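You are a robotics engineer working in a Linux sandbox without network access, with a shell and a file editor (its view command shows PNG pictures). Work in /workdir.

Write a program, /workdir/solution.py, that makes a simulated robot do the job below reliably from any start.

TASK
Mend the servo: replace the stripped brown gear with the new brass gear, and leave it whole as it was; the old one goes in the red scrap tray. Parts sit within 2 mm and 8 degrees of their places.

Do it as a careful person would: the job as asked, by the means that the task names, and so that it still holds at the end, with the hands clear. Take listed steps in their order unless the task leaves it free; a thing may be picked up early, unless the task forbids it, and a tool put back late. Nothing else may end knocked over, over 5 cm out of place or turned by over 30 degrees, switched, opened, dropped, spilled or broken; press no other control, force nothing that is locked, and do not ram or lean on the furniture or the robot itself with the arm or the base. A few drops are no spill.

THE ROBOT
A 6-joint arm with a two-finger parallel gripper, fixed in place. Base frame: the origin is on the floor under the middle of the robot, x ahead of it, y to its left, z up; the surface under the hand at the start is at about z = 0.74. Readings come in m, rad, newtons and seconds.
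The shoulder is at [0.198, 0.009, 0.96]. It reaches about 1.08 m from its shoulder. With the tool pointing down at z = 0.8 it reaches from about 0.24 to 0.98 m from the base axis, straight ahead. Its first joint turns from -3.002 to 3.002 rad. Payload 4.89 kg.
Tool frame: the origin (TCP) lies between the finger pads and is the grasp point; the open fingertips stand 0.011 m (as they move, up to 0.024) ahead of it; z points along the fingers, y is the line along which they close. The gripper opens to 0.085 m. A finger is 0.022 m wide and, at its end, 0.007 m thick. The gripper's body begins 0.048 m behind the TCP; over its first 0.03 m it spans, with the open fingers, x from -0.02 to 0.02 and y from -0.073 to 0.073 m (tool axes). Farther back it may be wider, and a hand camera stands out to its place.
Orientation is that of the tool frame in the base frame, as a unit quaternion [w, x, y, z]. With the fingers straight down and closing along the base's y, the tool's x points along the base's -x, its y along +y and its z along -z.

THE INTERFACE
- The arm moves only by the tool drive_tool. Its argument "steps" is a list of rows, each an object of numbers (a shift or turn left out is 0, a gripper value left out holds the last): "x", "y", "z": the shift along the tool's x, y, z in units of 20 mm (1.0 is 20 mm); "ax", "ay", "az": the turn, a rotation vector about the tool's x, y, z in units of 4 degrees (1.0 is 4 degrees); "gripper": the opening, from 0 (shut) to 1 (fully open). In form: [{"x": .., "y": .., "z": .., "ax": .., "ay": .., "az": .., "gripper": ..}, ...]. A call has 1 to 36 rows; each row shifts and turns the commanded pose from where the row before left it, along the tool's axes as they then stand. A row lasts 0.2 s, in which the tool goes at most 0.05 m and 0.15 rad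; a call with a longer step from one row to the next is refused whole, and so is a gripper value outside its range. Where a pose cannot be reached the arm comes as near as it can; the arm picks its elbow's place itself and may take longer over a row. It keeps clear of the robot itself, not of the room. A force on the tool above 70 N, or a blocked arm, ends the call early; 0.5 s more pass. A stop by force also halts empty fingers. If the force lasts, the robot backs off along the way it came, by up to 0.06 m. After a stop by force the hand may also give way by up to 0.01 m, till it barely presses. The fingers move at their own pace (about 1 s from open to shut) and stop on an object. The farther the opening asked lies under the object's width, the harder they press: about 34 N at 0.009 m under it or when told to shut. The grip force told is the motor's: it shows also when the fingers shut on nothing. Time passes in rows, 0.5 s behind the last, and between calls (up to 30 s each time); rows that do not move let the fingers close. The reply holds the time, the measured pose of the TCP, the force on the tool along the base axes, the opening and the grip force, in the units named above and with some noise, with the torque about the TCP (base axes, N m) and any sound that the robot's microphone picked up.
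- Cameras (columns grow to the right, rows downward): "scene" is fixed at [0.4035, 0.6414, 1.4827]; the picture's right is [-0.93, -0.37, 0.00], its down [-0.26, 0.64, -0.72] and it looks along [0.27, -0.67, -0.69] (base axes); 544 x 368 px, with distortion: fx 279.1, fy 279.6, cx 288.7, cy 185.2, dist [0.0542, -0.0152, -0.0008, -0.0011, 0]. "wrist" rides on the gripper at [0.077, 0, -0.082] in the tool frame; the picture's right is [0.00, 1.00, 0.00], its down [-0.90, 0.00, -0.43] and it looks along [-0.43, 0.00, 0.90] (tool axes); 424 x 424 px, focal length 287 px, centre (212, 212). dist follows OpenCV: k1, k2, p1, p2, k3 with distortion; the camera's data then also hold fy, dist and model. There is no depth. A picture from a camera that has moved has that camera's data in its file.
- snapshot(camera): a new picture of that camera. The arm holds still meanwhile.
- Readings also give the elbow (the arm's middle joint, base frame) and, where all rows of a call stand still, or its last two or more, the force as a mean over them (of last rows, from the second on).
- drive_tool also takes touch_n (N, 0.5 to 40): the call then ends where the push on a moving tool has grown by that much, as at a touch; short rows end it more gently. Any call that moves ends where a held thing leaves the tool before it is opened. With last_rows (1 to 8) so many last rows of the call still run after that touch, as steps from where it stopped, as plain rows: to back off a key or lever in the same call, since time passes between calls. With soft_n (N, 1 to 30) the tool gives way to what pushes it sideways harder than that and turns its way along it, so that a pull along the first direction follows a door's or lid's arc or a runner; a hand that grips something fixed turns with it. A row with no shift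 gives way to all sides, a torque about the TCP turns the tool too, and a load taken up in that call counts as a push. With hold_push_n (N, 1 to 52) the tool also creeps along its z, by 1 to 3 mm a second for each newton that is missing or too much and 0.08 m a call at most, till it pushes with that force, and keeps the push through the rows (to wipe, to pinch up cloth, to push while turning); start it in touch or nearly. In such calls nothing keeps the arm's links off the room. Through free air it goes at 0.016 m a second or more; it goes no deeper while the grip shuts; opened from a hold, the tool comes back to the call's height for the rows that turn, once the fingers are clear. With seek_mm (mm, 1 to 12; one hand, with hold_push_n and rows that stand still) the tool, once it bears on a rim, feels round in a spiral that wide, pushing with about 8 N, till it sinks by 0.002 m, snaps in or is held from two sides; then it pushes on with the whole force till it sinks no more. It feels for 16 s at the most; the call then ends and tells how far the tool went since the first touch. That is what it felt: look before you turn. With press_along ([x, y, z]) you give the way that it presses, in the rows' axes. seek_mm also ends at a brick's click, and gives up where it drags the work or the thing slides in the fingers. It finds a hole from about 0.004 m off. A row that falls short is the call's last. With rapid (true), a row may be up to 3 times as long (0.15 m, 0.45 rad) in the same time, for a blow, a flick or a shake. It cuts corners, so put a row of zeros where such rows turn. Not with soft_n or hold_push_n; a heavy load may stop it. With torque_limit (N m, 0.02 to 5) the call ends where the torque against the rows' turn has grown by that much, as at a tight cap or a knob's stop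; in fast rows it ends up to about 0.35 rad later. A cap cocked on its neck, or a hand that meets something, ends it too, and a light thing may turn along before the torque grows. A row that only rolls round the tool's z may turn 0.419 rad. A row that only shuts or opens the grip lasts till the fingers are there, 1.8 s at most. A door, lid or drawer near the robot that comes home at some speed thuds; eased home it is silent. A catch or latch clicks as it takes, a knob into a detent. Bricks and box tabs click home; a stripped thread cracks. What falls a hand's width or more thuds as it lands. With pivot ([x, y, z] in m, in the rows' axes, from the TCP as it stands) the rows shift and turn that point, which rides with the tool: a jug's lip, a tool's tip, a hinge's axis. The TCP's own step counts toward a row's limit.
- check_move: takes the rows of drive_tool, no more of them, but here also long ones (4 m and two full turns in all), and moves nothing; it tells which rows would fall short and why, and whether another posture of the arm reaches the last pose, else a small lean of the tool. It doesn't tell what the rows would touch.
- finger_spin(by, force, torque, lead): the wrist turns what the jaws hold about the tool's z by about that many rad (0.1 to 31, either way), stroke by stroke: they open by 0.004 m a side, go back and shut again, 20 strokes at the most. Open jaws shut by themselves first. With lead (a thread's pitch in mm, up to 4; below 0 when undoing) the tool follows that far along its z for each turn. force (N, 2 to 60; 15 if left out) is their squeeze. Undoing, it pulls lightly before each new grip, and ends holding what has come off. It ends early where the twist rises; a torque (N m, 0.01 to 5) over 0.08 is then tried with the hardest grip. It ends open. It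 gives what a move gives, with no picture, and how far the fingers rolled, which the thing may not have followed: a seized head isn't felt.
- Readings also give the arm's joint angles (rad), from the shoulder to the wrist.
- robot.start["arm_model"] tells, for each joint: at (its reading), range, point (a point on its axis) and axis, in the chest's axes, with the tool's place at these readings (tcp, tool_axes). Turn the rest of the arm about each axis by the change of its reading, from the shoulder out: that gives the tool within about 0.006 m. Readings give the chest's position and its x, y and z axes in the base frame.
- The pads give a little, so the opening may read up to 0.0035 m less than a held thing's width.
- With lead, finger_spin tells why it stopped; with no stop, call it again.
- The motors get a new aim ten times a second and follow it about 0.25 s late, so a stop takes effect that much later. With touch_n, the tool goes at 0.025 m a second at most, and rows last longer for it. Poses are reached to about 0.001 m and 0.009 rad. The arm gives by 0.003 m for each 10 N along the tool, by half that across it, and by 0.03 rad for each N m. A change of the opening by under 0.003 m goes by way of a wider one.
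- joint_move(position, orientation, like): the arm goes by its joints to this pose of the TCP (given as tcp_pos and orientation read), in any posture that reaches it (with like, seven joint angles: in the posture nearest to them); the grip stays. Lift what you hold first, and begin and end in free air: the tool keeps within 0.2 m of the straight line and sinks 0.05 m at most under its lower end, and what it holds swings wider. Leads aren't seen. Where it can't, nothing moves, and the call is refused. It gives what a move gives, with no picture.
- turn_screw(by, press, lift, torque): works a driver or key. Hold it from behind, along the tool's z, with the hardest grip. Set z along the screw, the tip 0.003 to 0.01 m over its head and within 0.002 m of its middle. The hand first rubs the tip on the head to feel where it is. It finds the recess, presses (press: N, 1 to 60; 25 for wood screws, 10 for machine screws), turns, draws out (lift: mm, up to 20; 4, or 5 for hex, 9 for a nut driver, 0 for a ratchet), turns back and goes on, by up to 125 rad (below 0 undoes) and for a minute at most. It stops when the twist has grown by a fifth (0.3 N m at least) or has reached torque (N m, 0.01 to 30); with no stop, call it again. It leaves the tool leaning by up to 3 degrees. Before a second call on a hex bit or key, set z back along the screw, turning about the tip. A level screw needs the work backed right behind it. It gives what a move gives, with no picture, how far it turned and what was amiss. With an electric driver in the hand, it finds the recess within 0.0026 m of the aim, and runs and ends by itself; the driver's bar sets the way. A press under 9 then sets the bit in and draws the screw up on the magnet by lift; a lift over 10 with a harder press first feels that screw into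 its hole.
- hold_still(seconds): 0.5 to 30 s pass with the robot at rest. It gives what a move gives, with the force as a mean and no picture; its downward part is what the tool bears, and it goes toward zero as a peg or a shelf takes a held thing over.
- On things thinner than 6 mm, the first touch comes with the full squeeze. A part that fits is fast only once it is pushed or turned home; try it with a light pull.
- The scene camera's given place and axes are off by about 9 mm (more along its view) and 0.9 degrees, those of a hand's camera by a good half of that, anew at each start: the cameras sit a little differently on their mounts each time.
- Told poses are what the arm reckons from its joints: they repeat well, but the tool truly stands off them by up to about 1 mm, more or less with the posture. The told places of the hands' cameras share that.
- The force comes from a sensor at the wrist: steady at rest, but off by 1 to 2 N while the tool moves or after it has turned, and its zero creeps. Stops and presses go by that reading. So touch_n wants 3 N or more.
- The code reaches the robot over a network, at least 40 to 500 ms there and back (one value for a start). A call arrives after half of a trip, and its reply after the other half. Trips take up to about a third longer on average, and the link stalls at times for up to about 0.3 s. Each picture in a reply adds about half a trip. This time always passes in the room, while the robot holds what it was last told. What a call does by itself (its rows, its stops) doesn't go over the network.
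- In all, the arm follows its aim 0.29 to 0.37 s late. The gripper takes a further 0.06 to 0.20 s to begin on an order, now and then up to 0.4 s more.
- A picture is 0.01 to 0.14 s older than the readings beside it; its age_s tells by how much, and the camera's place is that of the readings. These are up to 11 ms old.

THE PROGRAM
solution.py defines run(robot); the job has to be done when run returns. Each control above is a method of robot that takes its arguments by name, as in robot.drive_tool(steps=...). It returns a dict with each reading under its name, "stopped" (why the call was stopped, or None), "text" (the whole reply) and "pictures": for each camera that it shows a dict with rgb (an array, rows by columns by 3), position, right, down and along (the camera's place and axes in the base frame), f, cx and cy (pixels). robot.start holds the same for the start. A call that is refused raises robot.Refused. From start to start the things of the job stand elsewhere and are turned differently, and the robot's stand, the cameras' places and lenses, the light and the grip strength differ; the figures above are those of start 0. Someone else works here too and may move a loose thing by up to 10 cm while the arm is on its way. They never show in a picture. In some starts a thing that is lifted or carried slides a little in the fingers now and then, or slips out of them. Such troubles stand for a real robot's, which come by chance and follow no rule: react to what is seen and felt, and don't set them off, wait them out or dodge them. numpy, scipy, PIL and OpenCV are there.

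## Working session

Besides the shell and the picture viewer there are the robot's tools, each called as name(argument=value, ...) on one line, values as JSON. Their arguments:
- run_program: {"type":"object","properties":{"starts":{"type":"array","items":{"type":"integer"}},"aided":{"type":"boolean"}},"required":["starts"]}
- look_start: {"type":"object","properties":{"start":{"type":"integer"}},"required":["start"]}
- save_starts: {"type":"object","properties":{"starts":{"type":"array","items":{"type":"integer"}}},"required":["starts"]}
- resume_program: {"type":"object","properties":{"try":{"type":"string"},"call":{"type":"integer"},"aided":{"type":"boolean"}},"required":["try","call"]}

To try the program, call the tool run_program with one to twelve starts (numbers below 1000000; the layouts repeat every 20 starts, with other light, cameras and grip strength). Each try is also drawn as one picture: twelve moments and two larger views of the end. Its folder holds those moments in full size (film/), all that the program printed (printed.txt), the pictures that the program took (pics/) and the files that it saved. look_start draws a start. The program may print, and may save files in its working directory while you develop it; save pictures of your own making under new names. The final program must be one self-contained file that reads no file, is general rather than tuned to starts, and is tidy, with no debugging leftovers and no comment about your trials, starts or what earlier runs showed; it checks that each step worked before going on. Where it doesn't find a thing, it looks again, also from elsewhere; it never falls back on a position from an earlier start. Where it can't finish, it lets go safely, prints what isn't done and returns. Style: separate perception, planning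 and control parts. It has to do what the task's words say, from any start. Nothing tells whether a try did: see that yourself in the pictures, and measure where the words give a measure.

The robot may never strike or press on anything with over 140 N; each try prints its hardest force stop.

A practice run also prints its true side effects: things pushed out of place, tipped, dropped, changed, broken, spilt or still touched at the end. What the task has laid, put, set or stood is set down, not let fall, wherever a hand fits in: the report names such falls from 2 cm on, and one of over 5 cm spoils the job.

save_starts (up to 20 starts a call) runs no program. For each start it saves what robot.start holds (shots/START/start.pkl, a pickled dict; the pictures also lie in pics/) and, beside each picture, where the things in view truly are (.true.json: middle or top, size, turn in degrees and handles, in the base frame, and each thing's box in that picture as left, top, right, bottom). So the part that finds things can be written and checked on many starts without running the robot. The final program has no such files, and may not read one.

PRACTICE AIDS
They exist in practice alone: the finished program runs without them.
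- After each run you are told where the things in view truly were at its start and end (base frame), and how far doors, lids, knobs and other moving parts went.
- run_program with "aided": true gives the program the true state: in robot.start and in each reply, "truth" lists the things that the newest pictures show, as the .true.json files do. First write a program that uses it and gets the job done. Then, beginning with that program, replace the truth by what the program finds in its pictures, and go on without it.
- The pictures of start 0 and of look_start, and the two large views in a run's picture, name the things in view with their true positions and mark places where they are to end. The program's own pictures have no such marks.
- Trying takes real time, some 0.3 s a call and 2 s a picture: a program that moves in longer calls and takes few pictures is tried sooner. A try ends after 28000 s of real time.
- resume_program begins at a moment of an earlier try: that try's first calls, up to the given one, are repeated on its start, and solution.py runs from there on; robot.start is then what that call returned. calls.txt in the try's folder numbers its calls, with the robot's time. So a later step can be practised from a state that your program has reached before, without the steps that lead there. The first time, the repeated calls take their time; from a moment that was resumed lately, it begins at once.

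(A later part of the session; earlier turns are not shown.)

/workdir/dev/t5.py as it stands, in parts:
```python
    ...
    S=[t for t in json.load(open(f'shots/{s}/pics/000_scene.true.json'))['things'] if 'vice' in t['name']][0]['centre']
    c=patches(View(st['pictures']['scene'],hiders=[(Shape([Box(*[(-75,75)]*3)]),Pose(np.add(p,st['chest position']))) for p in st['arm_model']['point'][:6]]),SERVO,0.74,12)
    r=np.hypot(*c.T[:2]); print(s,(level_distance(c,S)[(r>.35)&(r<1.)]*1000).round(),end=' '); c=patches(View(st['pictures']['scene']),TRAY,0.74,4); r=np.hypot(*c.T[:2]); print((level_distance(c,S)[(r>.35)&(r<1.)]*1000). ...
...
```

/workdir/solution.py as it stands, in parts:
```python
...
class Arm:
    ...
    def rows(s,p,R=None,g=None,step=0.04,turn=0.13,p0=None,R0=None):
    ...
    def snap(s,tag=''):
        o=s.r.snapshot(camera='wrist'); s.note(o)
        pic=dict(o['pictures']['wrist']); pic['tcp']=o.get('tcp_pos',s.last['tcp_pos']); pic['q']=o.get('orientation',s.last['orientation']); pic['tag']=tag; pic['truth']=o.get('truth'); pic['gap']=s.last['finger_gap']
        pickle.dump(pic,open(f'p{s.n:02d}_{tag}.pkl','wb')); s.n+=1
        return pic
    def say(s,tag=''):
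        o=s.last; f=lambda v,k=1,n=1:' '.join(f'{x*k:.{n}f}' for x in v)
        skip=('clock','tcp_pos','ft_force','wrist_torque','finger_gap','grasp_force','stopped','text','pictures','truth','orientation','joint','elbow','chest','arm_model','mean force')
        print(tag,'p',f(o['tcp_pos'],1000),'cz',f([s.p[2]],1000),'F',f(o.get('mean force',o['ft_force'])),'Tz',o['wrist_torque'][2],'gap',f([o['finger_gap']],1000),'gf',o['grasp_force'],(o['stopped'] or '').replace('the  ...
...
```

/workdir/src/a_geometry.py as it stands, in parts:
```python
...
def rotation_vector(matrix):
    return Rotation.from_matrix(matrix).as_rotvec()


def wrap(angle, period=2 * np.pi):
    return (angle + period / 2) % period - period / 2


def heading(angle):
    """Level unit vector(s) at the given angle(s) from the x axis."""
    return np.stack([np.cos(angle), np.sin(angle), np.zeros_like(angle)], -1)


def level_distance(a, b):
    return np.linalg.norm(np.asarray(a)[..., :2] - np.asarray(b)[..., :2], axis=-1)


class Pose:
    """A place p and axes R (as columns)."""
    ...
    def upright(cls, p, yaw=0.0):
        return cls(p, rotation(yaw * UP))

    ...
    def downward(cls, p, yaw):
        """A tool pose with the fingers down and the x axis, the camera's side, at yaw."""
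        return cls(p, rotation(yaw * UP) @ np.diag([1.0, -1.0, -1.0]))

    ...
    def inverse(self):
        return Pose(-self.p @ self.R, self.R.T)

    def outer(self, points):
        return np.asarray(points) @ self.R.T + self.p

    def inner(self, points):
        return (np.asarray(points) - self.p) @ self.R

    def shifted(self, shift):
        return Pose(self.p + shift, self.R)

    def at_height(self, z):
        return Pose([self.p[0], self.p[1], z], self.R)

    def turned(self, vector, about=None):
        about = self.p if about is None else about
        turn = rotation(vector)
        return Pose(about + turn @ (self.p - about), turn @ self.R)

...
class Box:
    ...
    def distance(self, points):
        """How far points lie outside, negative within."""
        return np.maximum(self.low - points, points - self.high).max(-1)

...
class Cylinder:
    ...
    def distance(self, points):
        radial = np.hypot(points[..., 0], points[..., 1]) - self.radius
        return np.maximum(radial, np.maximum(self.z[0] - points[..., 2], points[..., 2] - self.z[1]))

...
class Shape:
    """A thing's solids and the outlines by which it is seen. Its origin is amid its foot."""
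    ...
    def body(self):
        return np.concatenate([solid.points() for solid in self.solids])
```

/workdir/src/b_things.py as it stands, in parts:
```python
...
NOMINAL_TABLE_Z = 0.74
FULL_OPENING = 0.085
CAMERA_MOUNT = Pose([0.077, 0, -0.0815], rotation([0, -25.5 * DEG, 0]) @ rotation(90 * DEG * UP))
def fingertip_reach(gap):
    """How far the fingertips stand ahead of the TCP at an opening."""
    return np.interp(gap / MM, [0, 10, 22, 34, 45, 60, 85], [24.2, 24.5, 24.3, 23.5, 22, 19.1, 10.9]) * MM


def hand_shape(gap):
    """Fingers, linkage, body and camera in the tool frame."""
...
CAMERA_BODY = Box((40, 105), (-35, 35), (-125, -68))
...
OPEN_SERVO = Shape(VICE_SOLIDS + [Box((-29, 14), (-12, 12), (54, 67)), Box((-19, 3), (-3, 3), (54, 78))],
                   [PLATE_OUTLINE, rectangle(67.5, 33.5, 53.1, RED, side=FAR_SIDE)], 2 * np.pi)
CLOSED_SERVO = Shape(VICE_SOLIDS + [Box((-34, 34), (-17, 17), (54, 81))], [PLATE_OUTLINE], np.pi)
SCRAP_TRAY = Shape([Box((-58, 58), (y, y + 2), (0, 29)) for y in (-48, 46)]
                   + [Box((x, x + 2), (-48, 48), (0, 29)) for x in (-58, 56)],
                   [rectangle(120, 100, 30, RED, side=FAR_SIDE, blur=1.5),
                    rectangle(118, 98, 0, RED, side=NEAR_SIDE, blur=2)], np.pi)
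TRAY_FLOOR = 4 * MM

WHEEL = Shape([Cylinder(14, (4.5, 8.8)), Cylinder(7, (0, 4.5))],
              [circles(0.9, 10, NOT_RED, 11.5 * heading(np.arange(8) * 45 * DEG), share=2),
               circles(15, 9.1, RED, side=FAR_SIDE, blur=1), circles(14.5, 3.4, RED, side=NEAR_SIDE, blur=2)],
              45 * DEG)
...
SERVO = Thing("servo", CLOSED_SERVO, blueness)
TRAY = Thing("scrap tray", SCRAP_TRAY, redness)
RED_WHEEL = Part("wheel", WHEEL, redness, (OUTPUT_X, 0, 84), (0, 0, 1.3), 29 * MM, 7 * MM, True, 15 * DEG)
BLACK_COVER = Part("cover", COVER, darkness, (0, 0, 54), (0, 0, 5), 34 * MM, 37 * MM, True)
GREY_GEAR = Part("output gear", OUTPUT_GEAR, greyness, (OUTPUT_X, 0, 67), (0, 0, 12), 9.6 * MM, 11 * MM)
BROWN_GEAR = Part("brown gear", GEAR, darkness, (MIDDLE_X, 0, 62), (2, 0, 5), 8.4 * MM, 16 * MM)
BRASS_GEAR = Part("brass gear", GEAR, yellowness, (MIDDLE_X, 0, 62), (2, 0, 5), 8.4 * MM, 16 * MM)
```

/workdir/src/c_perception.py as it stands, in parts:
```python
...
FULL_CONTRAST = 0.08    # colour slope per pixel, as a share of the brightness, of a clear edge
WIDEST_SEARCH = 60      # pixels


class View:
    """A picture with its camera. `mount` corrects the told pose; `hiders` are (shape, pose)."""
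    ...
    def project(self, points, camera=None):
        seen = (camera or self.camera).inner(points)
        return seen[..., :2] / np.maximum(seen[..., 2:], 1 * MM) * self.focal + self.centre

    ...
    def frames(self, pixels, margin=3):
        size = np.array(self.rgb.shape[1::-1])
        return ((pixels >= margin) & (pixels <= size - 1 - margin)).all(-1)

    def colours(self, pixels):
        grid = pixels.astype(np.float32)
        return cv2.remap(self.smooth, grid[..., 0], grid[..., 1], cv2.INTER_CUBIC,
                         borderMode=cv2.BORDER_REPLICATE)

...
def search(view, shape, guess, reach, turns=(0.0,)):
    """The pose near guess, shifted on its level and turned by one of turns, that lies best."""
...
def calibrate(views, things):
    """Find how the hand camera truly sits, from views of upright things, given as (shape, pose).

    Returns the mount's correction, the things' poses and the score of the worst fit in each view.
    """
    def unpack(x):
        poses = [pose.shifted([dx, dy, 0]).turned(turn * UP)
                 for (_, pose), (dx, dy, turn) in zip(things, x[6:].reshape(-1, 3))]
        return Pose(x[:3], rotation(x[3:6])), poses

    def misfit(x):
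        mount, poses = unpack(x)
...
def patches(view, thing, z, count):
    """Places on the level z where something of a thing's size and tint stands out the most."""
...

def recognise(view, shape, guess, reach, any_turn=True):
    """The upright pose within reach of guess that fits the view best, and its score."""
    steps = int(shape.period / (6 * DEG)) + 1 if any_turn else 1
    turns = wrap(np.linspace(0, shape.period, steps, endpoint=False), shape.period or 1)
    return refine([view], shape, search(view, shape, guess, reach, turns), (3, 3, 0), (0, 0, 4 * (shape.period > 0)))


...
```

```bash
cd /workdir && python - <<'E'
s=open('src/c_perception.py').read()
s=s[:s.index('def recognise(')]+'''def recognise(view, shape, guess, reach, swing=0.0):
    """The upright pose that fits the view best, within reach and swing of guess, and its score."""
    swing = min(swing, shape.period / 2)
    turns = np.linspace(-swing, swing, 2 * round(swing / (6 * DEG)) + 1)
    return max((refine([view], shape, start, (3, 3, 0), (0, 0, 4 if shape.period else 0))
                for start in (search(view, shape, guess, reach, turns), guess)), key=lambda fit: fit[1])


def sightings(view, thing, z):
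    """Poses at which the view seems to show a thing standing at the level z, the likeliest first."""
    fits = [recognise(view, thing.shape, Pose.upright(place), 0.8 * thing.shape.radius, np.pi)
            for place in patches(view, thing, z, 4)]
    return [pose for pose, score in sorted(fits, key=lambda fit: -fit[1]) if score > GOOD_FIT]


def bare_table(view, centre, reach=0.3, cell=2.5 * MM):
    """Places on the table around centre, and how far the table is seen to be bare around each."""
    steps = np.arange(-reach, reach, cell)
    places = centre + np.stack(np.meshgrid(steps, steps, [0.0]), -1)[:, :, 0]
    pixels = view.project(places)
    logs = np.log(cv2.blur(view.colours(pixels), (3, 3)).clip(0) + 15)
    shown = view.frames(pixels)
    logs -= np.median(logs[shown & (level_distance(places, centre) < reach / 2)], 0)
    bare = shown & (np.ptp(logs, axis=-1) < 0.2) & (np.abs(logs.mean(-1)) < 0.7)
    room = cv2.distanceTransform(np.pad(bare, 1).astype(np.uint8), cv2.DIST_L2, 5)[1:-1, 1:-1] * cell
    return places[::4, ::4].reshape(-1, 3), room[::4, ::4].ravel()


'''
s=s.replace("WIDEST_SEARCH = 60      # pixels\n","WIDEST_SEARCH = 60      # pixels\nGOOD_FIT = 0.65         # the score from which a shape counts as seen\n")
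s=s.replace("the things' poses and the score of the worst fit in each view.","the things' poses and each view's score for each thing.")
open('src/c_perception.py','w').write(s)
s=open('src/b_things.py').read()
s=s.replace("34 * MM, 37 * MM","34 * MM, 13 * MM")
open('src/b_things.py','w').write(s)
E
cat > src/d_planning.py <<'E'
# ======================================================================================
# Planning
# ======================================================================================

CARRY_HEIGHT = 0.145        # of the TCP over the table: a held part clears the servo
OVERVIEW_HEIGHT = 0.34      # the hand clears all that stands on the table
FINGER_ROOM = 12 * MM       # how much wider than a part the fingers open
NUDGES = [np.zeros(3)] + [radius * MM * heading(angle * DEG) for radius, first in ((0.8, 0), (1.4, 45))
                          for angle in first + np.array([0, 180, 90, 270])]


class Bench:
    """What is known of the things on the table."""

    def __init__(self):
        self.table_z = NOMINAL_TABLE_Z
        self.poses = {}     # of what stands by itself
        self.seated = {RED_WHEEL, BLACK_COVER, GREY_GEAR, BROWN_GEAR}

    def seat(self, part):
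        return self.poses[SERVO] @ Pose(np.array(part.seat) * MM)

    def pose(self, thing):
        return self.seat(thing) if thing in self.seated else self.poses[thing]

    def solids(self, but=()):
        known = [*self.poses, *self.seated] if SERVO in self.poses else []
        return [(OPEN_SERVO if thing is SERVO else thing.shape, self.pose(thing))
                for thing in known if thing not in but]


def homeward(place):
    """The yaw at a place that points to the robot."""
    return np.arctan2(-place[1], -place[0])


def like_turned(pose, shape, yaw):
    """Of the poses in which a shape looks the same, the one whose yaw is nearest to the given one."""
    turn = wrap(yaw - pose.yaw)
    return pose.turned((turn - (wrap(turn, shape.period) if shape.period else 0)) * UP)


def within_reach(place):
    return 0.33 < np.hypot(place[0], place[1]) < 0.93


def lookouts(centre):
    """Places to look from for a thing that should be near centre."""
    frame = Pose.upright(centre, homeward(centre))
    places = [frame.outer([near, side, 0]) for near, side in
              [(0, 0), (0, 0.2), (0, -0.2), (0.15, 0), (-0.1, 0.1), (-0.1, -0.1), (0.12, 0.35), (0.12, -0.35)]]
    return [place for place in places if within_reach(place)]


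def sweep(start):
    """Places to look from on an arc about the robot, beginning at the hand."""
    return [-0.6 * heading(homeward(start) + turn * DEG) for turn in (0, -30, 30, -60, 60)]


def calibration_poses(wheel, table_z):
    """Tool poses that show the servo from several sides and in several parts of the picture."""
    stations = [(70, 0, 0, 130), (35, -40, 40, 130), (0, 0, 0, 210), (0, -50, 0, 130),
                (-35, -40, -40, 130), (-70, 0, 0, 130)]
    return [Pose.downward([*wheel[:2], table_z], homeward(wheel) + turn * DEG) @ Pose(np.array([x, y, -z]) * MM)
            for turn, x, y, z in stations]


def grasp_pose(part, pose):
    """The tool pose that grips a part standing at pose."""
    tips = Pose.upright(pose.p, pose.yaw).outer(np.array(part.tips) * MM)
    return Pose.downward(tips + fingertip_reach(part.width) * UP, pose.yaw + np.pi + part.grip_turn)


def clearance(part, pose, solids):
    """How far the open hand stays from solids when it is about to grip a part at pose."""
    hand = Shape(hand_shape(part.width + FINGER_ROOM).solids + [CAMERA_BODY])
    tool = grasp_pose(part, pose)
    return min(hand.distance(tool.inner(at.outer(shape.body()))).min() for shape, at in solids)


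def grasp_turns(part, pose, solids):
    """The turns of the hand about a part that give as good a grip, the clearest and smallest first."""
    step = part.shape.period or 45 * DEG
    turns = [k * step for k in (0, 1, -1, 2, -2) if abs(k * step) < 91 * DEG]
    return sorted(turns, key=lambda turn: -min(clearance(part, pose.turned(turn * UP), solids), 10 * MM))


def parking_pose(part, bench, places, room):
    """Where to lay a part: on bare table on the robot's side of the servo, as near as the hand allows."""
    servo = bench.poses[SERVO]
    away = level_distance(places, servo.p)
    fit = (room > max(part.shape.radius + 20 * MM, 45 * MM)) & (away > 0.1)
    fit &= (places - servo.p) @ heading(homeward(servo.p)) > 0.4 * away
    for pose in bench.poses.values():
        fit &= level_distance(places, pose.p) > 75 * MM
    for place in places[fit][np.argsort(away[fit])]:
        pose = Pose.upright(place, servo.yaw)
        if within_reach(place) and clearance(part, pose, bench.solids()) > 20 * MM:
            return pose
    return None


'''
E
sed -i '$d' src/d_planning.py
cat > src/e_control.py <<'E'
# ======================================================================================
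# Control
# ======================================================================================

ROW_SHIFT, ROW_TURN, MOST_ROWS = 20 * MM, 4 * DEG, 36
STIFFNESS = 2.3 / MM        # newtons for each metre that the aim lies below a blocked tool


class Slipped(Exception):
    """The held part has left the fingers."""


def path_rows(start, goal, step):
    """Rows along the straight line from start to goal, turning the way that the wrist can."""
    def swing(pose):
        return wrap(pose.yaw - homeward(pose.p))

    turn = (swing(goal) - swing(start) + wrap(homeward(goal.p) - homeward(start.p))) * UP
    lean = rotation_vector(goal.R @ start.turned(turn).R.T)
    shift = goal.p - start.p
    count = int(max(np.linalg.norm(shift) / step, np.linalg.norm(turn + lean) / 0.12)) + 1
    poses = [start.turned(t * turn).turned(t * lean).shifted(t * shift) for t in np.linspace(0, 1, count + 1)]
    changes = [a.inverse() @ b for a, b in zip(poses, poses[1:])]
    return [dict(zip(("x", "y", "z", "ax", "ay", "az"),
                     np.r_[change.p / ROW_SHIFT, rotation_vector(change.R) / ROW_TURN].tolist()))
            for change in changes]


class Arm:
    """Moves the tool. Each move starts from the measured pose, so it corrects what the last left."""

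    def __init__(self, robot):
        self.robot, self.reading = robot, robot.start
        self.holding, self.snapped = False, False

    @property
    def pose(self):
        return Pose(self.reading["tcp_pos"], Rotation.from_quat(np.roll(self.reading["orientation"], -1)).as_matrix())

    @property
    def gap(self):
        return self.reading["finger_gap"]

    def drive(self, rows, **options):
        """Run the rows; returns whether they ran to their end."""
        for first in range(0, len(rows), MOST_ROWS):
            self.reading = self.robot.drive_tool(steps=rows[first:first + MOST_ROWS], **options)
            self.snapped |= "snap" in str(self.reading.get("heard"))
            if self.holding and self.gap < 4 * MM:
                self.holding = False
                raise Slipped
            if self.reading["stopped"]:
                return False
        return True

    def move(self, goal, step=35 * MM, rest=2, **options):
        return self.drive(path_rows(self.pose, goal, step) + [{}] * rest, **options)

    def rise(self, by, step=15 * MM, rest=0):
        return self.move(self.pose.shifted(by * UP), step, rest)

    def travel(self, goal, over):
        """Go to goal, crossing no lower than the height over."""
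        if self.pose.p[2] < over - 3 * MM:
            self.rise(over - self.pose.p[2], 25 * MM)
        height = max(over, goal.p[2], self.pose.p[2])
        if height > goal.p[2] + 3 * MM:
            self.move(goal.at_height(height), rest=0)
        return self.move(goal)

    def approach(self, goal):
        """Come down to goal in ever shorter moves; returns False if something is in the way."""
        return all(self.move(goal.shifted(height * MM * UP), 4 * MM, touch_n=4)
                   for height in (7, 3, 0) if not height or self.pose.p[2] > goal.p[2] + height * MM)

    def press(self, lowest, force):
        """Go down till something bears the force, and return that height; None if nothing does."""
        push = force / STIFFNESS
        for _ in range(12):
            if self.pose.p[2] > lowest + MM:
                self.move(self.pose.at_height(lowest), 0.8 * MM, rest=0, touch_n=3)
            before = self.pose.p[2]
            self.rise(-push, MM, rest=2)
            height = self.pose.p[2]
            if before - height < 0.4 * push:
                self.rise(push - (before - height), rest=1)
                return height
            if height < lowest:
                break
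        return None

    def open(self, gap):
        self.holding = False
        self.drive([{"gripper": min(gap / FULL_OPENING, 1.0)}, {}])

    def grip(self, width):
        """Shut the fingers; returns whether they hold something of that width."""
        self.drive([{"gripper": 0.0}, {}, {}])
        self.holding = abs(self.gap - width) < 2.5 * MM
        return self.holding


E
cat > src/f_job.py <<'E'
# ======================================================================================
# The job
# ======================================================================================

TRIES = 6


class Unfinished(Exception):
    """A step cannot be done."""


class Scout:
    """Carries the hand camera about and keeps the bench's poses up to date."""

    def __init__(self, robot, arm, bench):
        self.robot, self.arm, self.bench = robot, arm, bench
        self.mount = Pose()

    def look(self, hiders=()):
        view = View(self.robot.snapshot(camera="wrist")["pictures"]["wrist"], self.mount, hiders)
        view.hiders.append((hand_shape(self.arm.gap), view.tool))
        return view

    def look_from(self, tool, hiders=()):
        self.arm.travel(tool, self.bench.table_z + CARRY_HEIGHT)
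        return self.look(hiders)

    def overlook(self, place, hiders=(), aside=0.0):
        height = self.bench.table_z + OVERVIEW_HEIGHT
        self.arm.travel(Pose.downward([*place[:2], height], homeward(place)) @ Pose([0, aside, 0]), height)
        return self.look(hiders)

    def find(self, thing, places):
        """Look for a thing from above each place in turn.

        What seems to be it has to show at the same spot from two sides, which a print on the leaflet does not.
        """
        shape, hiders = thing.shape, [] if thing is SERVO else self.bench.solids(but=[thing])
        for place in places:
            for pose in sightings(self.overlook(place, hiders), thing, self.bench.table_z):
                if not within_reach(pose.p):
                    continue
                (left, left_score), (right, right_score) = (
                    recognise(self.overlook(pose.p, hiders, aside), shape, pose, 0.4 * shape.radius)
                    for aside in (-0.07, 0.07))
                if min(left_score, right_score) > GOOD_FIT and level_distance(left.p, right.p) < 3 * MM + 0.07 * shape.radius:
                    return Pose((left.p + right.p) / 2, left.R)
        raise Unfinished(f"the {thing.name} was not found")

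    def find_loose(self, thing):
        centre = self.bench.poses.get(thing, self.bench.poses[SERVO]).p
        pose = self.find(thing, lookouts(centre))
        self.bench.poses[thing] = like_turned(pose, thing.shape, homeward(pose.p) + np.pi)

    def hints(self):
        """Places where the scene camera shows something like the servo or the scrap tray."""
        start = self.robot.start
        joints = [(Shape([Box(*[(-75, 75)] * 3)]), Pose(np.add(point, start["chest position"])))
                  for point in start["arm_model"]["point"][:-1]]
        view = View(start["pictures"]["scene"], hiders=joints)
        return [place for thing in (SERVO, TRAY)
                for place in list(filter(within_reach, patches(view, thing, self.bench.table_z, 8)))[:1]]

    def find_servo(self):
        """Find the closed servo, and use it to learn how the hand camera sits and how high the table is."""
        places = self.hints() + sweep(self.arm.pose.p)
        for _ in range(TRIES):
            servo = self.find(SERVO, places)
            places.insert(0, servo.p)
            view = self.look_from(Pose.downward(servo.p + 0.2 * UP, homeward(servo.p)))
            servo, _ = recognise(view, CLOSED_SERVO, servo, 12 * MM)
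            wheel, score = recognise(view, WHEEL, servo @ Pose(RED_WHEEL.seat[2] * MM * UP), 28 * MM, np.pi)
            if score < 0.5:
                continue
            if servo.inner(wheel.p)[0] > 0:
                servo = servo.turned(np.pi * UP)
            views = []
            for tool in calibration_poses(wheel.p, self.bench.table_z):
                self.arm.move(tool)
                views.append(self.look())
            mount, (servo, wheel), scores = calibrate(views, [(CLOSED_SERVO, servo), (WHEEL, wheel)])
            if scores[:, 0].min() > GOOD_FIT and np.median(scores[:, 1]) > GOOD_FIT:
                self.mount, self.bench.poses[SERVO] = mount, servo
                if self.feel_height():
                    return
        raise Unfinished("the servo could not be measured")

    def feel_height(self):
        """Touch the wheel's top; pictures alone cannot tell a higher table from a lower camera."""
        bench, wheel = self.bench, self.bench.seat(RED_WHEEL)
        self.arm.open(0)
        touching = Pose.downward(wheel.p + (WHEEL_HEIGHT + fingertip_reach(0)) * UP, homeward(wheel.p))
        self.arm.move(touching.shifted(14 * MM * UP))
        height = self.arm.press(touching.p[2] - 10 * MM, 3)
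        self.arm.rise(20 * MM)
        if height is None:
            return False
        error = height - touching.p[2]
        bench.table_z += error
        bench.poses[SERVO] = bench.poses[SERVO].shifted(error * UP)
        self.mount = self.mount.shifted(-error * UP @ CAMERA_MOUNT.R)
        return True

    def check_servo(self, view):
        """Update the servo's pose from a close view; returns whether it still is about where it was."""
        bench, before = self.bench, self.bench.poses[SERVO]
        pose, score = recognise(view, OPEN_SERVO, before, 8 * MM, 6 * DEG)
        if score < GOOD_FIT:
            pose = like_turned(self.find(SERVO, lookouts(before.p)), CLOSED_SERVO, before.yaw)
        bench.poses[SERVO] = pose
        return score >= GOOD_FIT and level_distance(pose.p, before.p) < 3 * MM

    def parking_place(self, part):
        servo = self.bench.poses[SERVO].p
        centre = servo + 0.14 * heading(homeward(servo))
        for aside in (0, -0.12, 0.12):
            pose = parking_pose(part, self.bench, *bare_table(self.overlook(centre, aside=aside), centre))
            if pose:
                return pose
        raise Unfinished(f"there is no room to lay the {part.name}")

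    def measure(self, part, hover):
        """Look at a part from the side and then from the pose hover; returns its pose, or None."""
        bench = self.bench
        hiders = bench.solids(but=[part, SERVO] if part in bench.seated else [part])
        turn = 60 * DEG * np.sign(wrap(homeward(hover.p) - hover.yaw) or 1)
        side = self.look_from(hover.turned(turn * UP).at_height(bench.table_z + CARRY_HEIGHT), hiders)
        pose, score = recognise(side, part.shape, bench.pose(part), 25 * MM, 24 * DEG)
        if score < GOOD_FIT:
            return None
        near = self.look_from(hover.shifted(pose.p - bench.pose(part).p), hiders)
        seen, score = recognise(near, part.shape, pose, 6 * MM)
        pose = Pose(crossing([side, near], [pose, seen], part.shape), seen.R)
        pose, score = refine([side, near], part.shape, pose, (2, 2, 2), (0, 0, 3 if part.shape.period else 0))
        return pose if score > GOOD_FIT else None


class Mender:
    """Takes the steps of the job, and checks each."""

    def __init__(self, robot):
        self.arm, self.bench = Arm(robot), Bench()
        self.scout = Scout(robot, self.arm, self.bench)
        self.held = None        # the part in the hand
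        self.grip = None        # its pose in the tool frame
        self.rest = None        # where it can be set down

    def steps(self):
        return ([("find the servo, the scrap tray and the brass gear", self.survey, ())]
                + [(f"take off the {part.name}", self.take_off, (part,)) for part in (RED_WHEEL, BLACK_COVER, GREY_GEAR)]
                + [("put the brown gear in the scrap tray", self.scrap, (BROWN_GEAR,))]
                + [(f"fit the {part.name}", self.fit, (part,)) for part in (BRASS_GEAR, GREY_GEAR, BLACK_COVER, RED_WHEEL)])

    def carry_to(self, tool):
        self.arm.travel(tool, self.bench.table_z + CARRY_HEIGHT)

    def survey(self):
        self.scout.find_servo()
        self.scout.find_loose(TRAY)
        self.scout.find_loose(BRASS_GEAR)
        return True

    def take_off(self, part):
        if part in self.bench.seated:
            self.rest = self.scout.parking_place(part)
            if not self.pick(part):
                return False
            self.set_down(self.rest)
        return True

    def scrap(self, part):
        bench = self.bench
        if not self.pick(part):
            return False
        for _ in range(TRIES):
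            before = bench.poses[TRAY]
            self.rest = Pose.upright(before.p + TRAY_FLOOR * UP, homeward(before.p) + np.pi)
            view = self.look_past_part(self.rest, 25 * MM, bench.solids(but=[TRAY]))
            bench.poses[TRAY], score = recognise(view, SCRAP_TRAY, before, 15 * MM, 6 * DEG)
            if score < GOOD_FIT:
                self.scout.find_loose(TRAY)
            elif level_distance(before.p, bench.poses[TRAY].p) < 5 * MM:
                break
        self.set_down(self.rest)
        pose = self.scout.measure(part, self.arm.pose)
        return pose is not None and (np.abs(bench.poses[TRAY].inner(pose.p)) < (0.045, 0.035, 0.012)).all()

    def fit(self, part):
        if not self.pick(part):
            return False
        for nudge in NUDGES:
            if not self.sight_seat(part):
                break
            if self.insert(part, nudge):
                self.let_go()
                self.bench.seated.add(part)
                return self.sits_right(part)
        self.set_down(self.rest)
        return False

    def reach_for(self, part):
        """Bring the open hand over a part that is seen to lie still there; returns the part's pose."""
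        bench = self.bench
        for _ in range(TRIES):
            hover = grasp_pose(part, bench.pose(part)).shifted(35 * MM * UP)
            if part in bench.seated:
                if self.scout.check_servo(self.scout.look_from(hover, bench.solids(but=[SERVO]))):
                    return bench.seat(part)
            elif pose := self.scout.measure(part, hover):
                bench.poses[part] = self.rest = pose
                return pose
            else:
                self.scout.find_loose(part)
        raise Unfinished(f"the {part.name} could not be measured")

    def pick(self, part):
        arm, bench = self.arm, self.bench
        arm.open(part.width + FINGER_ROOM)
        pose = self.reach_for(part)
        tool = grasp_pose(part, pose)
        arm.move(tool.shifted(28 * MM * UP))
        if not (arm.approach(tool) and arm.grip(part.width)):
            arm.open(part.width + FINGER_ROOM)
            arm.rise(35 * MM)
            return False
        grip = tool.inverse() @ pose
        self.held, self.grip = part, grip.shifted((arm.pose.inner(pose.p) - grip.p) * [1, 0, 1])
        bench.seated.discard(part)
        bench.poses.pop(part, None)
        arm.rise(part.entry + 3 * MM, 3 * MM)
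        return True

    def let_go(self):
        self.arm.open(self.held.width + FINGER_ROOM)
        self.held = None
        self.arm.rise(35 * MM, 10 * MM, rest=1)

    def set_down(self, pose):
        tool = grasp_pose(self.held, pose)
        self.carry_to(tool.shifted(30 * MM * UP))
        self.arm.move(tool.shifted(8 * MM * UP), 4 * MM, rest=0, touch_n=4)
        self.arm.press(tool.p[2] - 8 * MM, 3)
        self.bench.poses[self.held] = pose
        self.let_go()

    def look_past_part(self, pose, back, hiders):
        """Look at the place where the held part is to go, with the hand drawn back from it."""
        tool = grasp_pose(self.held, pose).at_height(self.bench.table_z + CARRY_HEIGHT) @ Pose([-back, 0, -10 * MM])
        view = self.scout.look_from(tool, hiders)
        view.hiders.append((self.held.shape, view.tool @ self.grip))
        return view

    def sight_seat(self, part):
        """Measure the servo and the part in the fingers; returns False if the part has slid in them."""
        for _ in range(TRIES):
            view = self.look_past_part(self.bench.seat(part), 25 * MM + part.shape.radius, self.bench.solids(but=[SERVO]))
            if self.scout.check_servo(view):
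                break
        view.hiders = [(hand_shape(self.arm.gap), view.tool)]
        expected = view.tool @ self.grip
        pose, score = recognise(view, part.shape, expected, 5 * MM, 24 * DEG if part is RED_WHEEL else 0)
        if score < GOOD_FIT or level_distance(pose.p, expected.p) > 0.9 * MM:
            return False
        self.grip = view.tool.inverse() @ pose
        return True

    def insert(self, part, nudge):
        """Lower the held part on its seat; returns whether it went home."""
        arm, seat = self.arm, self.bench.seat(part)
        tool = seat.shifted(seat.R @ nudge) @ self.grip.inverse()
        self.carry_to(tool.shifted((part.entry + 18 * MM) * UP))
        arm.snapped = False
        arm.approach(tool.shifted((part.entry + 2 * MM) * UP))
        height = arm.press(tool.p[2] - 3 * MM, 6 if part.snaps else 4)
        if height is not None and (arm.snapped or height < tool.p[2] + (1.2 if part.snaps else 4.5) * MM):
            return True
        arm.rise(part.entry + 3 * MM, 3 * MM)
        return False

    def sits_right(self, part):
        pose = self.scout.measure(part, self.arm.pose)
        return True

    def take(self, step, *parts):
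        """Try a step until it has worked."""
        for _ in range(TRIES):
            try:
                if step(*parts):
                    return
            except Slipped:
                below = self.arm.pose @ self.grip
                self.bench.poses[self.held] = Pose.upright([*below.p[:2], self.bench.table_z], below.yaw)
                self.held = None
                self.arm.rise(35 * MM)
        raise Unfinished("it failed at each try")

    def leave(self):
        """Set down what is still held, and take the hand clear."""
        if self.held:
            try:
                self.set_down(self.rest)
            except Slipped:
                pass
        self.arm.rise(self.bench.table_z + OVERVIEW_HEIGHT - self.arm.pose.p[2], 25 * MM)


def run(robot):
    mender = Mender(robot)
    steps = mender.steps()
    try:
        while steps:
            _, step, parts = steps[0]
            mender.take(step, *parts)
            steps.pop(0)
        print("The servo is mended and the brown gear is in the scrap tray.")
    except (Unfinished, robot.Refused) as reason:
        print(f"Stopped: {reason}. Not done: {'; '.join(name for name, _, _ in steps)}.")
    mender.leave()
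E
python - <<'E'
s=open('/workdir/src/c_perception.py').read()
s=s.replace('def sightings(','''def crossing(views, poses, shape):
    """Where a shape truly stands that the views show at poses of a guessed height."""
    across = []
    for view, pose in zip(views, poses):
        ray = pose.outer(shape.middle) - view.camera.p
        across.append(np.eye(3) - np.outer(ray, ray) / (ray @ ray))
    return np.linalg.solve(sum(across), sum(a @ view.camera.p for a, view in zip(across, views))) - shape.middle


def sightings(''')
open('/workdir/src/c_perception.py','w').write(s)
s=open('/workdir/src/b_things.py').read()
s=s.replace("TRAY_FLOOR = 4 * MM\n","TRAY_FLOOR, WHEEL_HEIGHT = 4 * MM, 10 * MM\n")
open('/workdir/src/b_things.py','w').write(s)
E
cat > dev/wrap.py <<'E'


# ---- development logging (not part of the final program) ----
import pickle as _pk, sys as _sys, traceback as _tb, time as _time
_L=[]; _notes=[]; _T={}
def _f(v,k=1000,n=1): return '['+' '.join(f'{x*k:.{n}f}' for x in np.ravel(v))+']'
def _s(v):
    if isinstance(v,Pose): return f'{_f(v.p,n=2)}@{v.yaw/DEG:.1f}/{min(v.tilt,np.pi-v.tilt)/DEG:.1f}'
    if isinstance(v,Thing): return v.name
    if isinstance(v,Shape): return ([k for k,x in globals().items() if x is v]+['shape'])[0]
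    if isinstance(v,View): return f'view{getattr(v,"n","")}'
    if isinstance(v,(list,tuple)): return '('+', '.join(map(_s,v[:6]))+')'
    if isinstance(v,np.ndarray): return _f(v,1,3) if v.size<13 else 'array'
    if isinstance(v,float): return f'{v:.4f}'
    return str(v) if isinstance(v,(int,str,type(None),np.bool_)) else getattr(v,'__name__','.')
_depth=[0]
def _trace(owner,name,enter=False):
    g=globals() if owner is None else None
    fn=g.get(name) if g else getattr(owner,name,None)
    if fn is None: return
    def w(*a,**k):
        head=f"{name}({', '.join(_s(x) for x in a[0 if g else 1:])})"
        if enter: _L.append('  '*_depth[0]+'> '+head)
        _depth[0]+=1
        try: r=fn(*a,**k)
        except Exception as e:
            _L.append('  '*_depth[0]+f'! {head} {e!r}')
            if name in _STEPS: _notes.append(f'{head} {e!r}')
            raise
        finally: _depth[0]-=1
        _L.append('  '*_depth[0]+f'= {head} -> {_s(r)}')
        if name in _WATCH and (r is None or r is False or r is np.False_): _notes.append(f"{name}({_s(a[1]) if len(a)>1 and isinstance(a[1],Thing) else ''})")
        return r
    if g: g[name]=w
    else: setattr(owner,name,w)
_STEPS=('survey','take_off','scrap','fit','inspect')
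_WATCH=('pick','insert','sight_seat','measure','check_servo','sits_right','scrap','feel_height','approach','press','inspect')
for _n in('recognise','calibrate','parking_pose','sightings','resting_pose'): _trace(None,_n)
for _n in('press','approach','grip'): _trace(Arm,_n)
for _c in(Scout,Mender):
    for _n in list(vars(_c)):
        if _n[0]!='_' and _n not in('look','look_from','overlook','steps','carry_to','take','look_past_part') and callable(vars(_c)[_n]): _trace(_c,_n,True)
_refine=refine
def refine(views,*a,**k):
    r=_refine(views,*a,**k)
    if len(views)>1: _L.append('  '*_depth[0]+f'= refine {_s(views)} {_s(a[0])} {_s(a[1])} -> {_s(r)}')
    return r
_look=Scout.look; _pics=[]
def _look2(self,*a,**k):
    v=_look(self,*a,**k); v.n=len(_pics)
    who=[f.name for f in _tb.extract_stack() if f.name not in('w','_look2','look_from','<genexpr>','<listcomp>')][-1]
    p=dict(self.robot.pic); p.update(gap=self.arm.gap,mount=(self.mount.p,self.mount.R),tag=who,truth=list(_T.values()),table_z=self.bench.table_z); _pics.append(p)
    return v
Scout.look=_look2
class _Robot:
    def __init__(s,r): s.r=r; s.Refused=r.Refused; s.start={k:v for k,v in r.start.items() if k!='truth'}; s.see(r.start); s.gap=1
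    def see(s,o):
        out=''
        for t in o.pop('truth',None) or []:
            if 'centre' not in t: continue
            b=_T.get(t['name']); _T[t['name']]=t
            if b and (np.abs(np.subtract(b['centre'],t['centre'])).max()>0.0015 or abs(b.get('tilt',0)-t.get('tilt',0))>1): out+=f" |{t['name'].split()[1]} {_f(t['centre'],n=0)}@{t.get('yaw')}/{t.get('tilt')}"
        return out
    def snapshot(s,**k):
        o=s.r.snapshot(**k); s.pic=o['pictures'][k['camera']]; _L.append('  '*_depth[0]+f'pic {len(_pics)}'+s.see(o)); return o
    def __getattr__(s,name):
        def call(**k):
            o=getattr(s.r,name)(**k)
            if 'tcp_pos' not in o: _L.append(f'{name} {o.get("text")}'); return o
            R=Rotation.from_quat(np.roll(o['orientation'],-1)).as_matrix()
            st=(o['stopped'] or '').replace('the force on the tool changed by as much as was asked','TOUCH').split('; the commanded')[0]
            if st and 'TOUCH' not in st: _notes.append(st[:80])
            F=o.get('mean force',o['ft_force'])
            if np.linalg.norm(F)>14: _notes.append(f"F{_f(F,1,0)}@{o['clock']}")
            _L.append('  '*_depth[0]+f"{o['clock']} n{len(k.get('steps',[]))}{'t' if 'touch_n' in k else ''} {_f(o['tcp_pos'])}@{Pose(R=R).yaw/DEG:.1f}/{180-Pose(R=R).tilt/DEG:.1f} F{_f(F,1)} g{o['finger_gap']*1000:.1f} {st} {o.get('heard') or ''}"+s.see(o))
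            return o
        return call
_run=run
def run(robot):
    t=_time.process_time()
    try: _run(_Robot(robot))
    except Exception: _L.append(_tb.format_exc()); _notes.append(_tb.format_exc()[-500:])
    open('log.txt','w').write('\n'.join(_L)+'\n'); _pk.dump([{k:v for k,v in p.items() if k!='rgb'} for p in _pics],open('pics.pkl','wb'))
    print(f'{len(_pics)} pics cpu {_time.process_time()-t:.0f};','; '.join(_notes)[:700])
E
cat > dev/build.sh <<'E'
#!/bin/bash
cd /workdir; cat src/[a-f]_*.py > solution.py; [ "$1" = dev ] && cat dev/wrap.py >> solution.py; [ -n "$2" ] && cat $2 >> solution.py; python -c "import solution" ; rm -rf __pycache__; wc -l solution.py
E
chmod +x dev/build.sh; dev/build.sh dev; df -h /workdir | tail -1; du -sh runs
```

```text
1159 solution.py
/dev/vda        252G  1.7G   80G   3% /
307M	runs
```

run_program(starts=[0], aided=true)

```text
start 0: the program ran to its end; ended at 432 s after 263 calls; force stops 0; side effects: none; picture: runs/010_start0/film.png
truly, at the start (base frame, m): servo in its vice middle [0.589, -0.279, 0.779], turned -44.0 degrees; new brass gear middle [0.622, -0.472, 0.75], turned 102.0 degrees; black gear cover middle [0.589, -0.279, 0.808], turned -44.0 degrees; red servo wheel middle [0.578, -0.268, 0.829], turned -44.0 degrees; scrap tray top [0.631, -0.096, 0.744], turned -72.0 degrees
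truly, at the end (base frame, m): servo in its vice middle [0.589, -0.279, 0.779], turned -44.0 degrees; grey output gear middle [0.578, -0.268, 0.819], turned -44.0 degrees; black gear cover middle [0.589, -0.279, 0.808], turned -44.0 degrees; red servo wheel middle [0.578, -0.268, 0.829], turned -44.0 degrees; stripped brown gear middle [0.631, -0.096, 0.75], turned -8.0 degrees; scrap tray top [0.631, -0.096, 0.744], turned -72.0 degrees; red scrap tray middle [0.631, -0.096, 0.755], turned -72.0 degrees; servo leaflet middle [0.865, -0.295, 0.873], turned -88.0 degrees; white servo tray middle [0.621, -0.512, 0.749], turned -92.0 degrees
The servo is mended and the brown gear is in the scrap tray.
46 pics cpu 8;
```

```bash
cd /workdir && grep -v "^ *[0-9.]* n[0-9]* \|^ *pic [0-9]*$" runs/010_start0/log.txt | cut -c1-210 | sed -n '/> scrap/,$p' | grep -v "> \|-> None" | head -150
```

```text
      184.3 n8t [591.4 -281.0 839.2]@135.7/0.1 F[-0.3 1.1 -1.0] g20.5  
      185.9 n4t [591.3 -281.1 834.0]@135.7/0.1 F[0.1 -0.1 0.6] g20.5  
      187.2 n3t [591.1 -281.3 831.9]@135.7/0.7 F[-0.4 -0.2 0.0] g20.5  
    200.0 n6t [631.9 -96.1 780.9]@171.5/0.5 F[0.3 0.5 -0.3] g8.5   |brown [630 -96 757]@-8.0/1
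      203.1 n20t [632.2 -96.5 774.2]@171.5/0.5 F[0.1 0.1 0.1] g8.5 stopped in row 12: TOUCH  |brown [631 -96 750]@-8.0/1
      233.8 n8t [622.9 -472.7 781.1]@142.6/0.2 F[0.1 -0.4 0.0] g20.5  
      235.4 n4t [623.0 -472.7 776.1]@142.6/0.2 F[-0.2 0.4 -0.0] g20.5  
      236.8 n3t [623.5 -473.5 773.3]@143.1/0.2 F[0.3 -0.4 0.0] g20.5  
      249.3 n5t [591.3 -281.5 857.1]@135.8/0.1 F[-0.2 -0.3 0.1] g8.5   |brass [590 -280 834]@95.0/1
      250.9 n4t [591.7 -282.2 852.2]@135.8/0.1 F[0.3 0.3 0.0] g8.5   |brass [590 -280 829]@95.0/1
      252.3 n3t [591.7 -282.3 850.1]@135.8/0.1 F[0.1 0.0 -0.2] g8.5   |brass [590 -280 827]@95.0/1
      258.1 n27t [592.1 -281.9 831.3]@135.8/0.1 F[-0.6 -0.8 -0.7] g8.5 stopped in row 26: TOUCH  |brass [590 -280 808]@95.0/1
      287.3 n8t [463.4 -269.9 784.0]@135.7/0.6 F[0.5 0.1 -0.2] g21.2  
      288.9 n4t [462.8 -268.7 779.9]@135.7/0.2 F[-0.2 -0.3 -0.2] g21.2  
      290.3 n3t [463.4 -269.6 775.9]@135.7/0.2 F[-0.1 0.1 -0.1] g21.2  
      302.4 n5t [578.4 -269.3 862.8]@135.7/0.1 F[0.1 0.5 -0.1] g9.7   |output [578 -269 839]@-44.0/0 |bearing [578 -269 836]@-44.0/0
      304.0 n4t [578.1 -268.6 858.7]@135.7/0.5 F[-0.1 -0.7 0.1] g9.7   |output [578 -268 835]@-44.0/1 |bearing [578 -268 831]@-44.0/1
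      305.4 n3t [578.5 -269.1 855.6]@136.2/0.1 F[0.9 1.1 0.1] g9.7   |output [578 -269 832]@-44.0/0 |bearing [578 -269 828]@-44.0/0
      309.9 n20t [578.2 -268.7 843.3]@136.2/0.1 F[-0.7 -0.4 0.1] g9.7 stopped in row 19: TOUCH  |output [578 -268 820]@-44.0/0 |bearing [578 -268 816]@-44.0/0
      339.2 n8t [492.4 -349.3 775.3]@135.8/0.3 F[-0.3 0.4 0.2] g46.0  
      340.6 n3t [494.0 -349.8 771.3]@135.8/0.2 F[0.7 -0.8 -0.3] g46.5  
      342.0 n3t [492.6 -349.4 769.3]@135.4/0.2 F[0.4 0.6 -0.2] g46.5  
      354.9 n5t [590.2 -279.1 844.5]@135.3/0.4 F[-0.1 0.1 -0.0] g34.0   |gear [591 -279 830]@-44.0/0
      356.4 n4t [588.7 -278.9 840.4]@135.3/0.4 F[0.2 0.2 -0.3] g34.0   |gear [589 -279 826]@-44.0/1
      357.8 n3t [588.8 -279.1 837.2]@135.3/0.2 F[0.8 -0.4 -0.3] g34.0   |gear [589 -279 823]@-44.0/0
      362.6 n23t [588.9 -279.0 823.5]@135.3/0.2 F[-0.5 -0.9 0.8] g34.0 stopped in row 21: TOUCH  |gear [589 -279 809]@-44.0/0
      365.7 n4t [588.9 -278.9 822.4]@135.3/0.1 F[0.5 -0.6 0.5] g34.0 stopped in row 3: TOUCH 
      395.8 n8t [512.5 -199.9 772.0]@150.5/0.0 F[0.3 -0.2 -0.6] g40.7  
      397.1 n3t [513.7 -199.3 768.1]@150.5/0.0 F[-0.2 -0.3 0.8] g40.7  
      398.5 n3t [511.5 -199.2 765.9]@150.5/0.0 F[0.4 0.1 -0.6] g40.7  
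      410.6 n5t [577.3 -267.4 865.9]@150.5/0.3 F[-0.8 -0.5 0.6] g28.8   |servo [578 -268 845]@-45.0/0
      412.1 n4t [576.7 -267.9 862.2]@150.9/0.4 F[1.1 0.4 -0.5] g28.8   |servo [578 -268 841]@-44.0/0
      413.5 n3t [576.6 -267.7 859.1]@150.9/0.4 F[0.2 0.3 0.4] g28.8   |servo [578 -268 838]@-44.0/1
      416.7 n16t [576.7 -267.3 850.4]@150.9/0.3 F[0.3 -0.8 -2.7] g28.8 stopped in row 13: TOUCH snap |servo [578 -268 829]@-44.0/0
```

View /workdir/runs/010_start0/film.png

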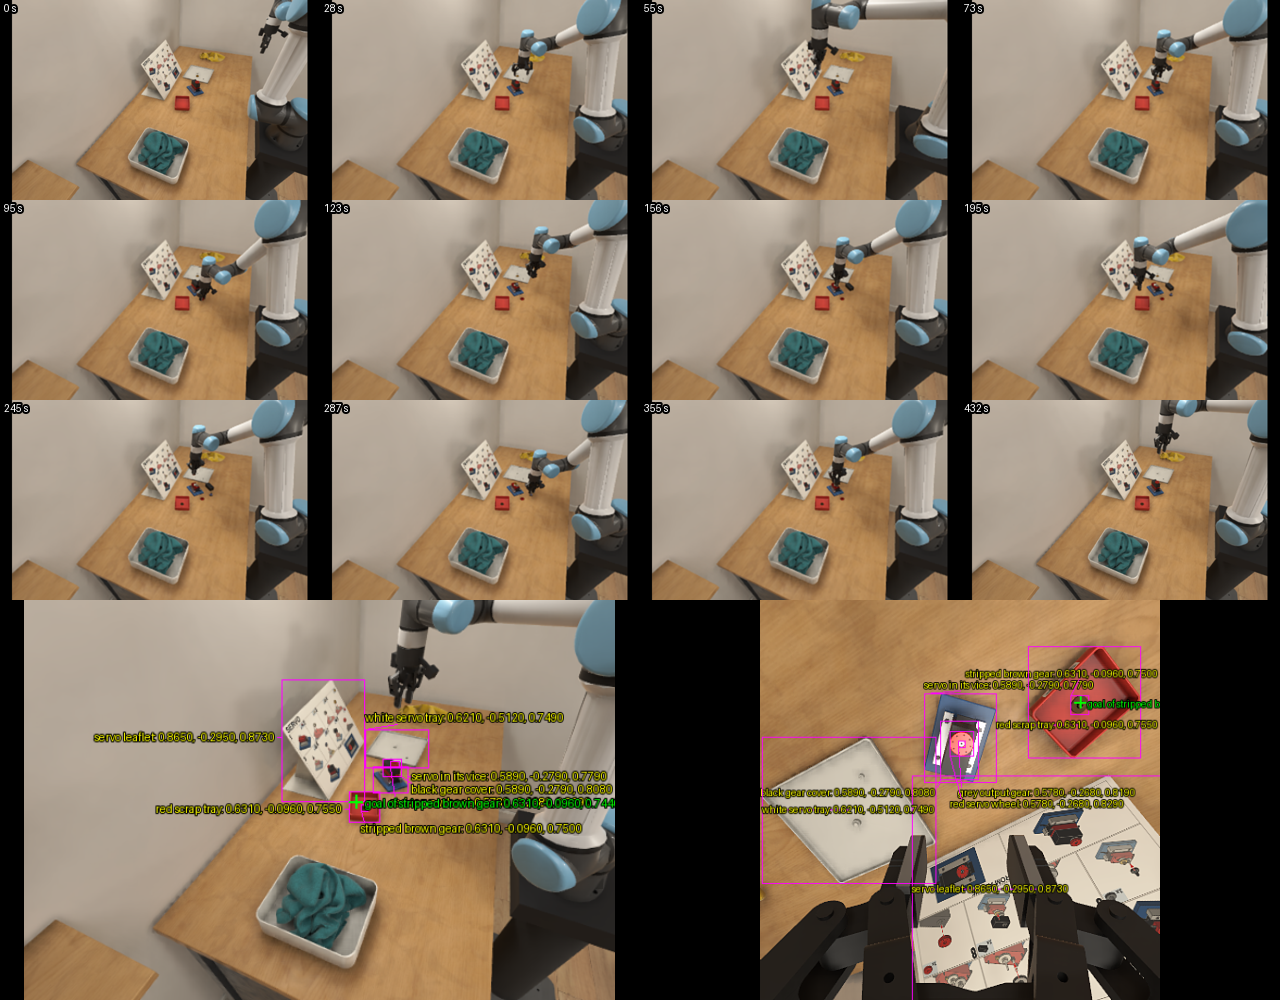

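```bash
cd /workdir && cat > dev/exp.py <<'E'
def run(robot):
    arm=Arm(robot); start=arm.pose
    goal=Pose.downward([0.5,-0.2,0.86],136*DEG)
    arm.drive(path_rows(start,goal,0.03)+[{}]*2); aim=[goal]
    out=[]
    def go(tag,dp=(0,0,0),dr=(0,0,0),step=0.004,rest=2,**k):
        g=aim[0].shifted(np.array(dp)*MM).turned(np.array(dr)*DEG)
        arm.drive(path_rows(aim[0],g,step)+[{}]*rest,**k); aim[0]=g
        p=arm.pose
        out.append(f"{tag} {dp} {dr if any(dr) else ''} e{_f(p.p-g.p)} r{_f(rotation_vector(p.R@g.R.T)/DEG,1,2)} j{_f(np.delete(arm.reading['joint angles'],2),n=0)}")
    go('start')
    for d in (.05,.05,.05,-.05,-.05,.2,.2,.2,-.2,-.2,-.2): go('yaw',dr=(0,0,d))
    for d in (.2,.2,.2,.2,.2,-.2,-.2,-.2,-.2,-.2): go('x',(d,0,0))
    for d in (.05,.05,.05,-.05,-.05,-.05): go('tilt',dr=(0,d,0))
    for k in range(2):
        go('up',(0,0,16))
        for i in range(4): go('down',(0,0,-4))
    go('still'); go('still',rest=15); go('still',rest=30)
    for d in (.3,.3,.3,-.3,-.3):
        go('up',(d,0,12)); go('down',(0,0,-12),touch_n=4)
    go('up',(0,0,12))
    for i in range(8): go('down',(0,0,-1.5),step=.0008,rest=0)
    open('log.txt','w').write('\n'.join(out))
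E
dev/build.sh dev dev/exp.py
```

```text
1182 solution.py
```

run_program(starts=[0], aided=true)

```text
start 0: the program ran to its end; ended at 104 s after 61 calls; force stops 0; side effects: none; picture: runs/011_start0/film.png
truly, at the start (base frame, m): servo in its vice middle [0.589, -0.279, 0.779], turned -44.0 degrees; new brass gear middle [0.622, -0.472, 0.75], turned 102.0 degrees; black gear cover middle [0.589, -0.279, 0.808], turned -44.0 degrees; red servo wheel middle [0.578, -0.268, 0.829], turned -44.0 degrees; scrap tray top [0.631, -0.096, 0.744], turned -72.0 degrees
truly, at the end (base frame, m): servo in its vice middle [0.589, -0.279, 0.779], turned -44.0 degrees; new brass gear middle [0.622, -0.472, 0.75], turned 102.0 degrees; black gear cover middle [0.589, -0.279, 0.808], turned -44.0 degrees; red servo wheel middle [0.578, -0.268, 0.829], turned -44.0 degrees; scrap tray top [0.631, -0.096, 0.744], turned -72.0 degrees; red scrap tray middle [0.631, -0.096, 0.755], turned -72.0 degrees; white servo tray middle [0.621, -0.512, 0.749], turned -92.0 degrees; servo leaflet middle [0.865, -0.295, 0.873], turned -88.0 degrees
```

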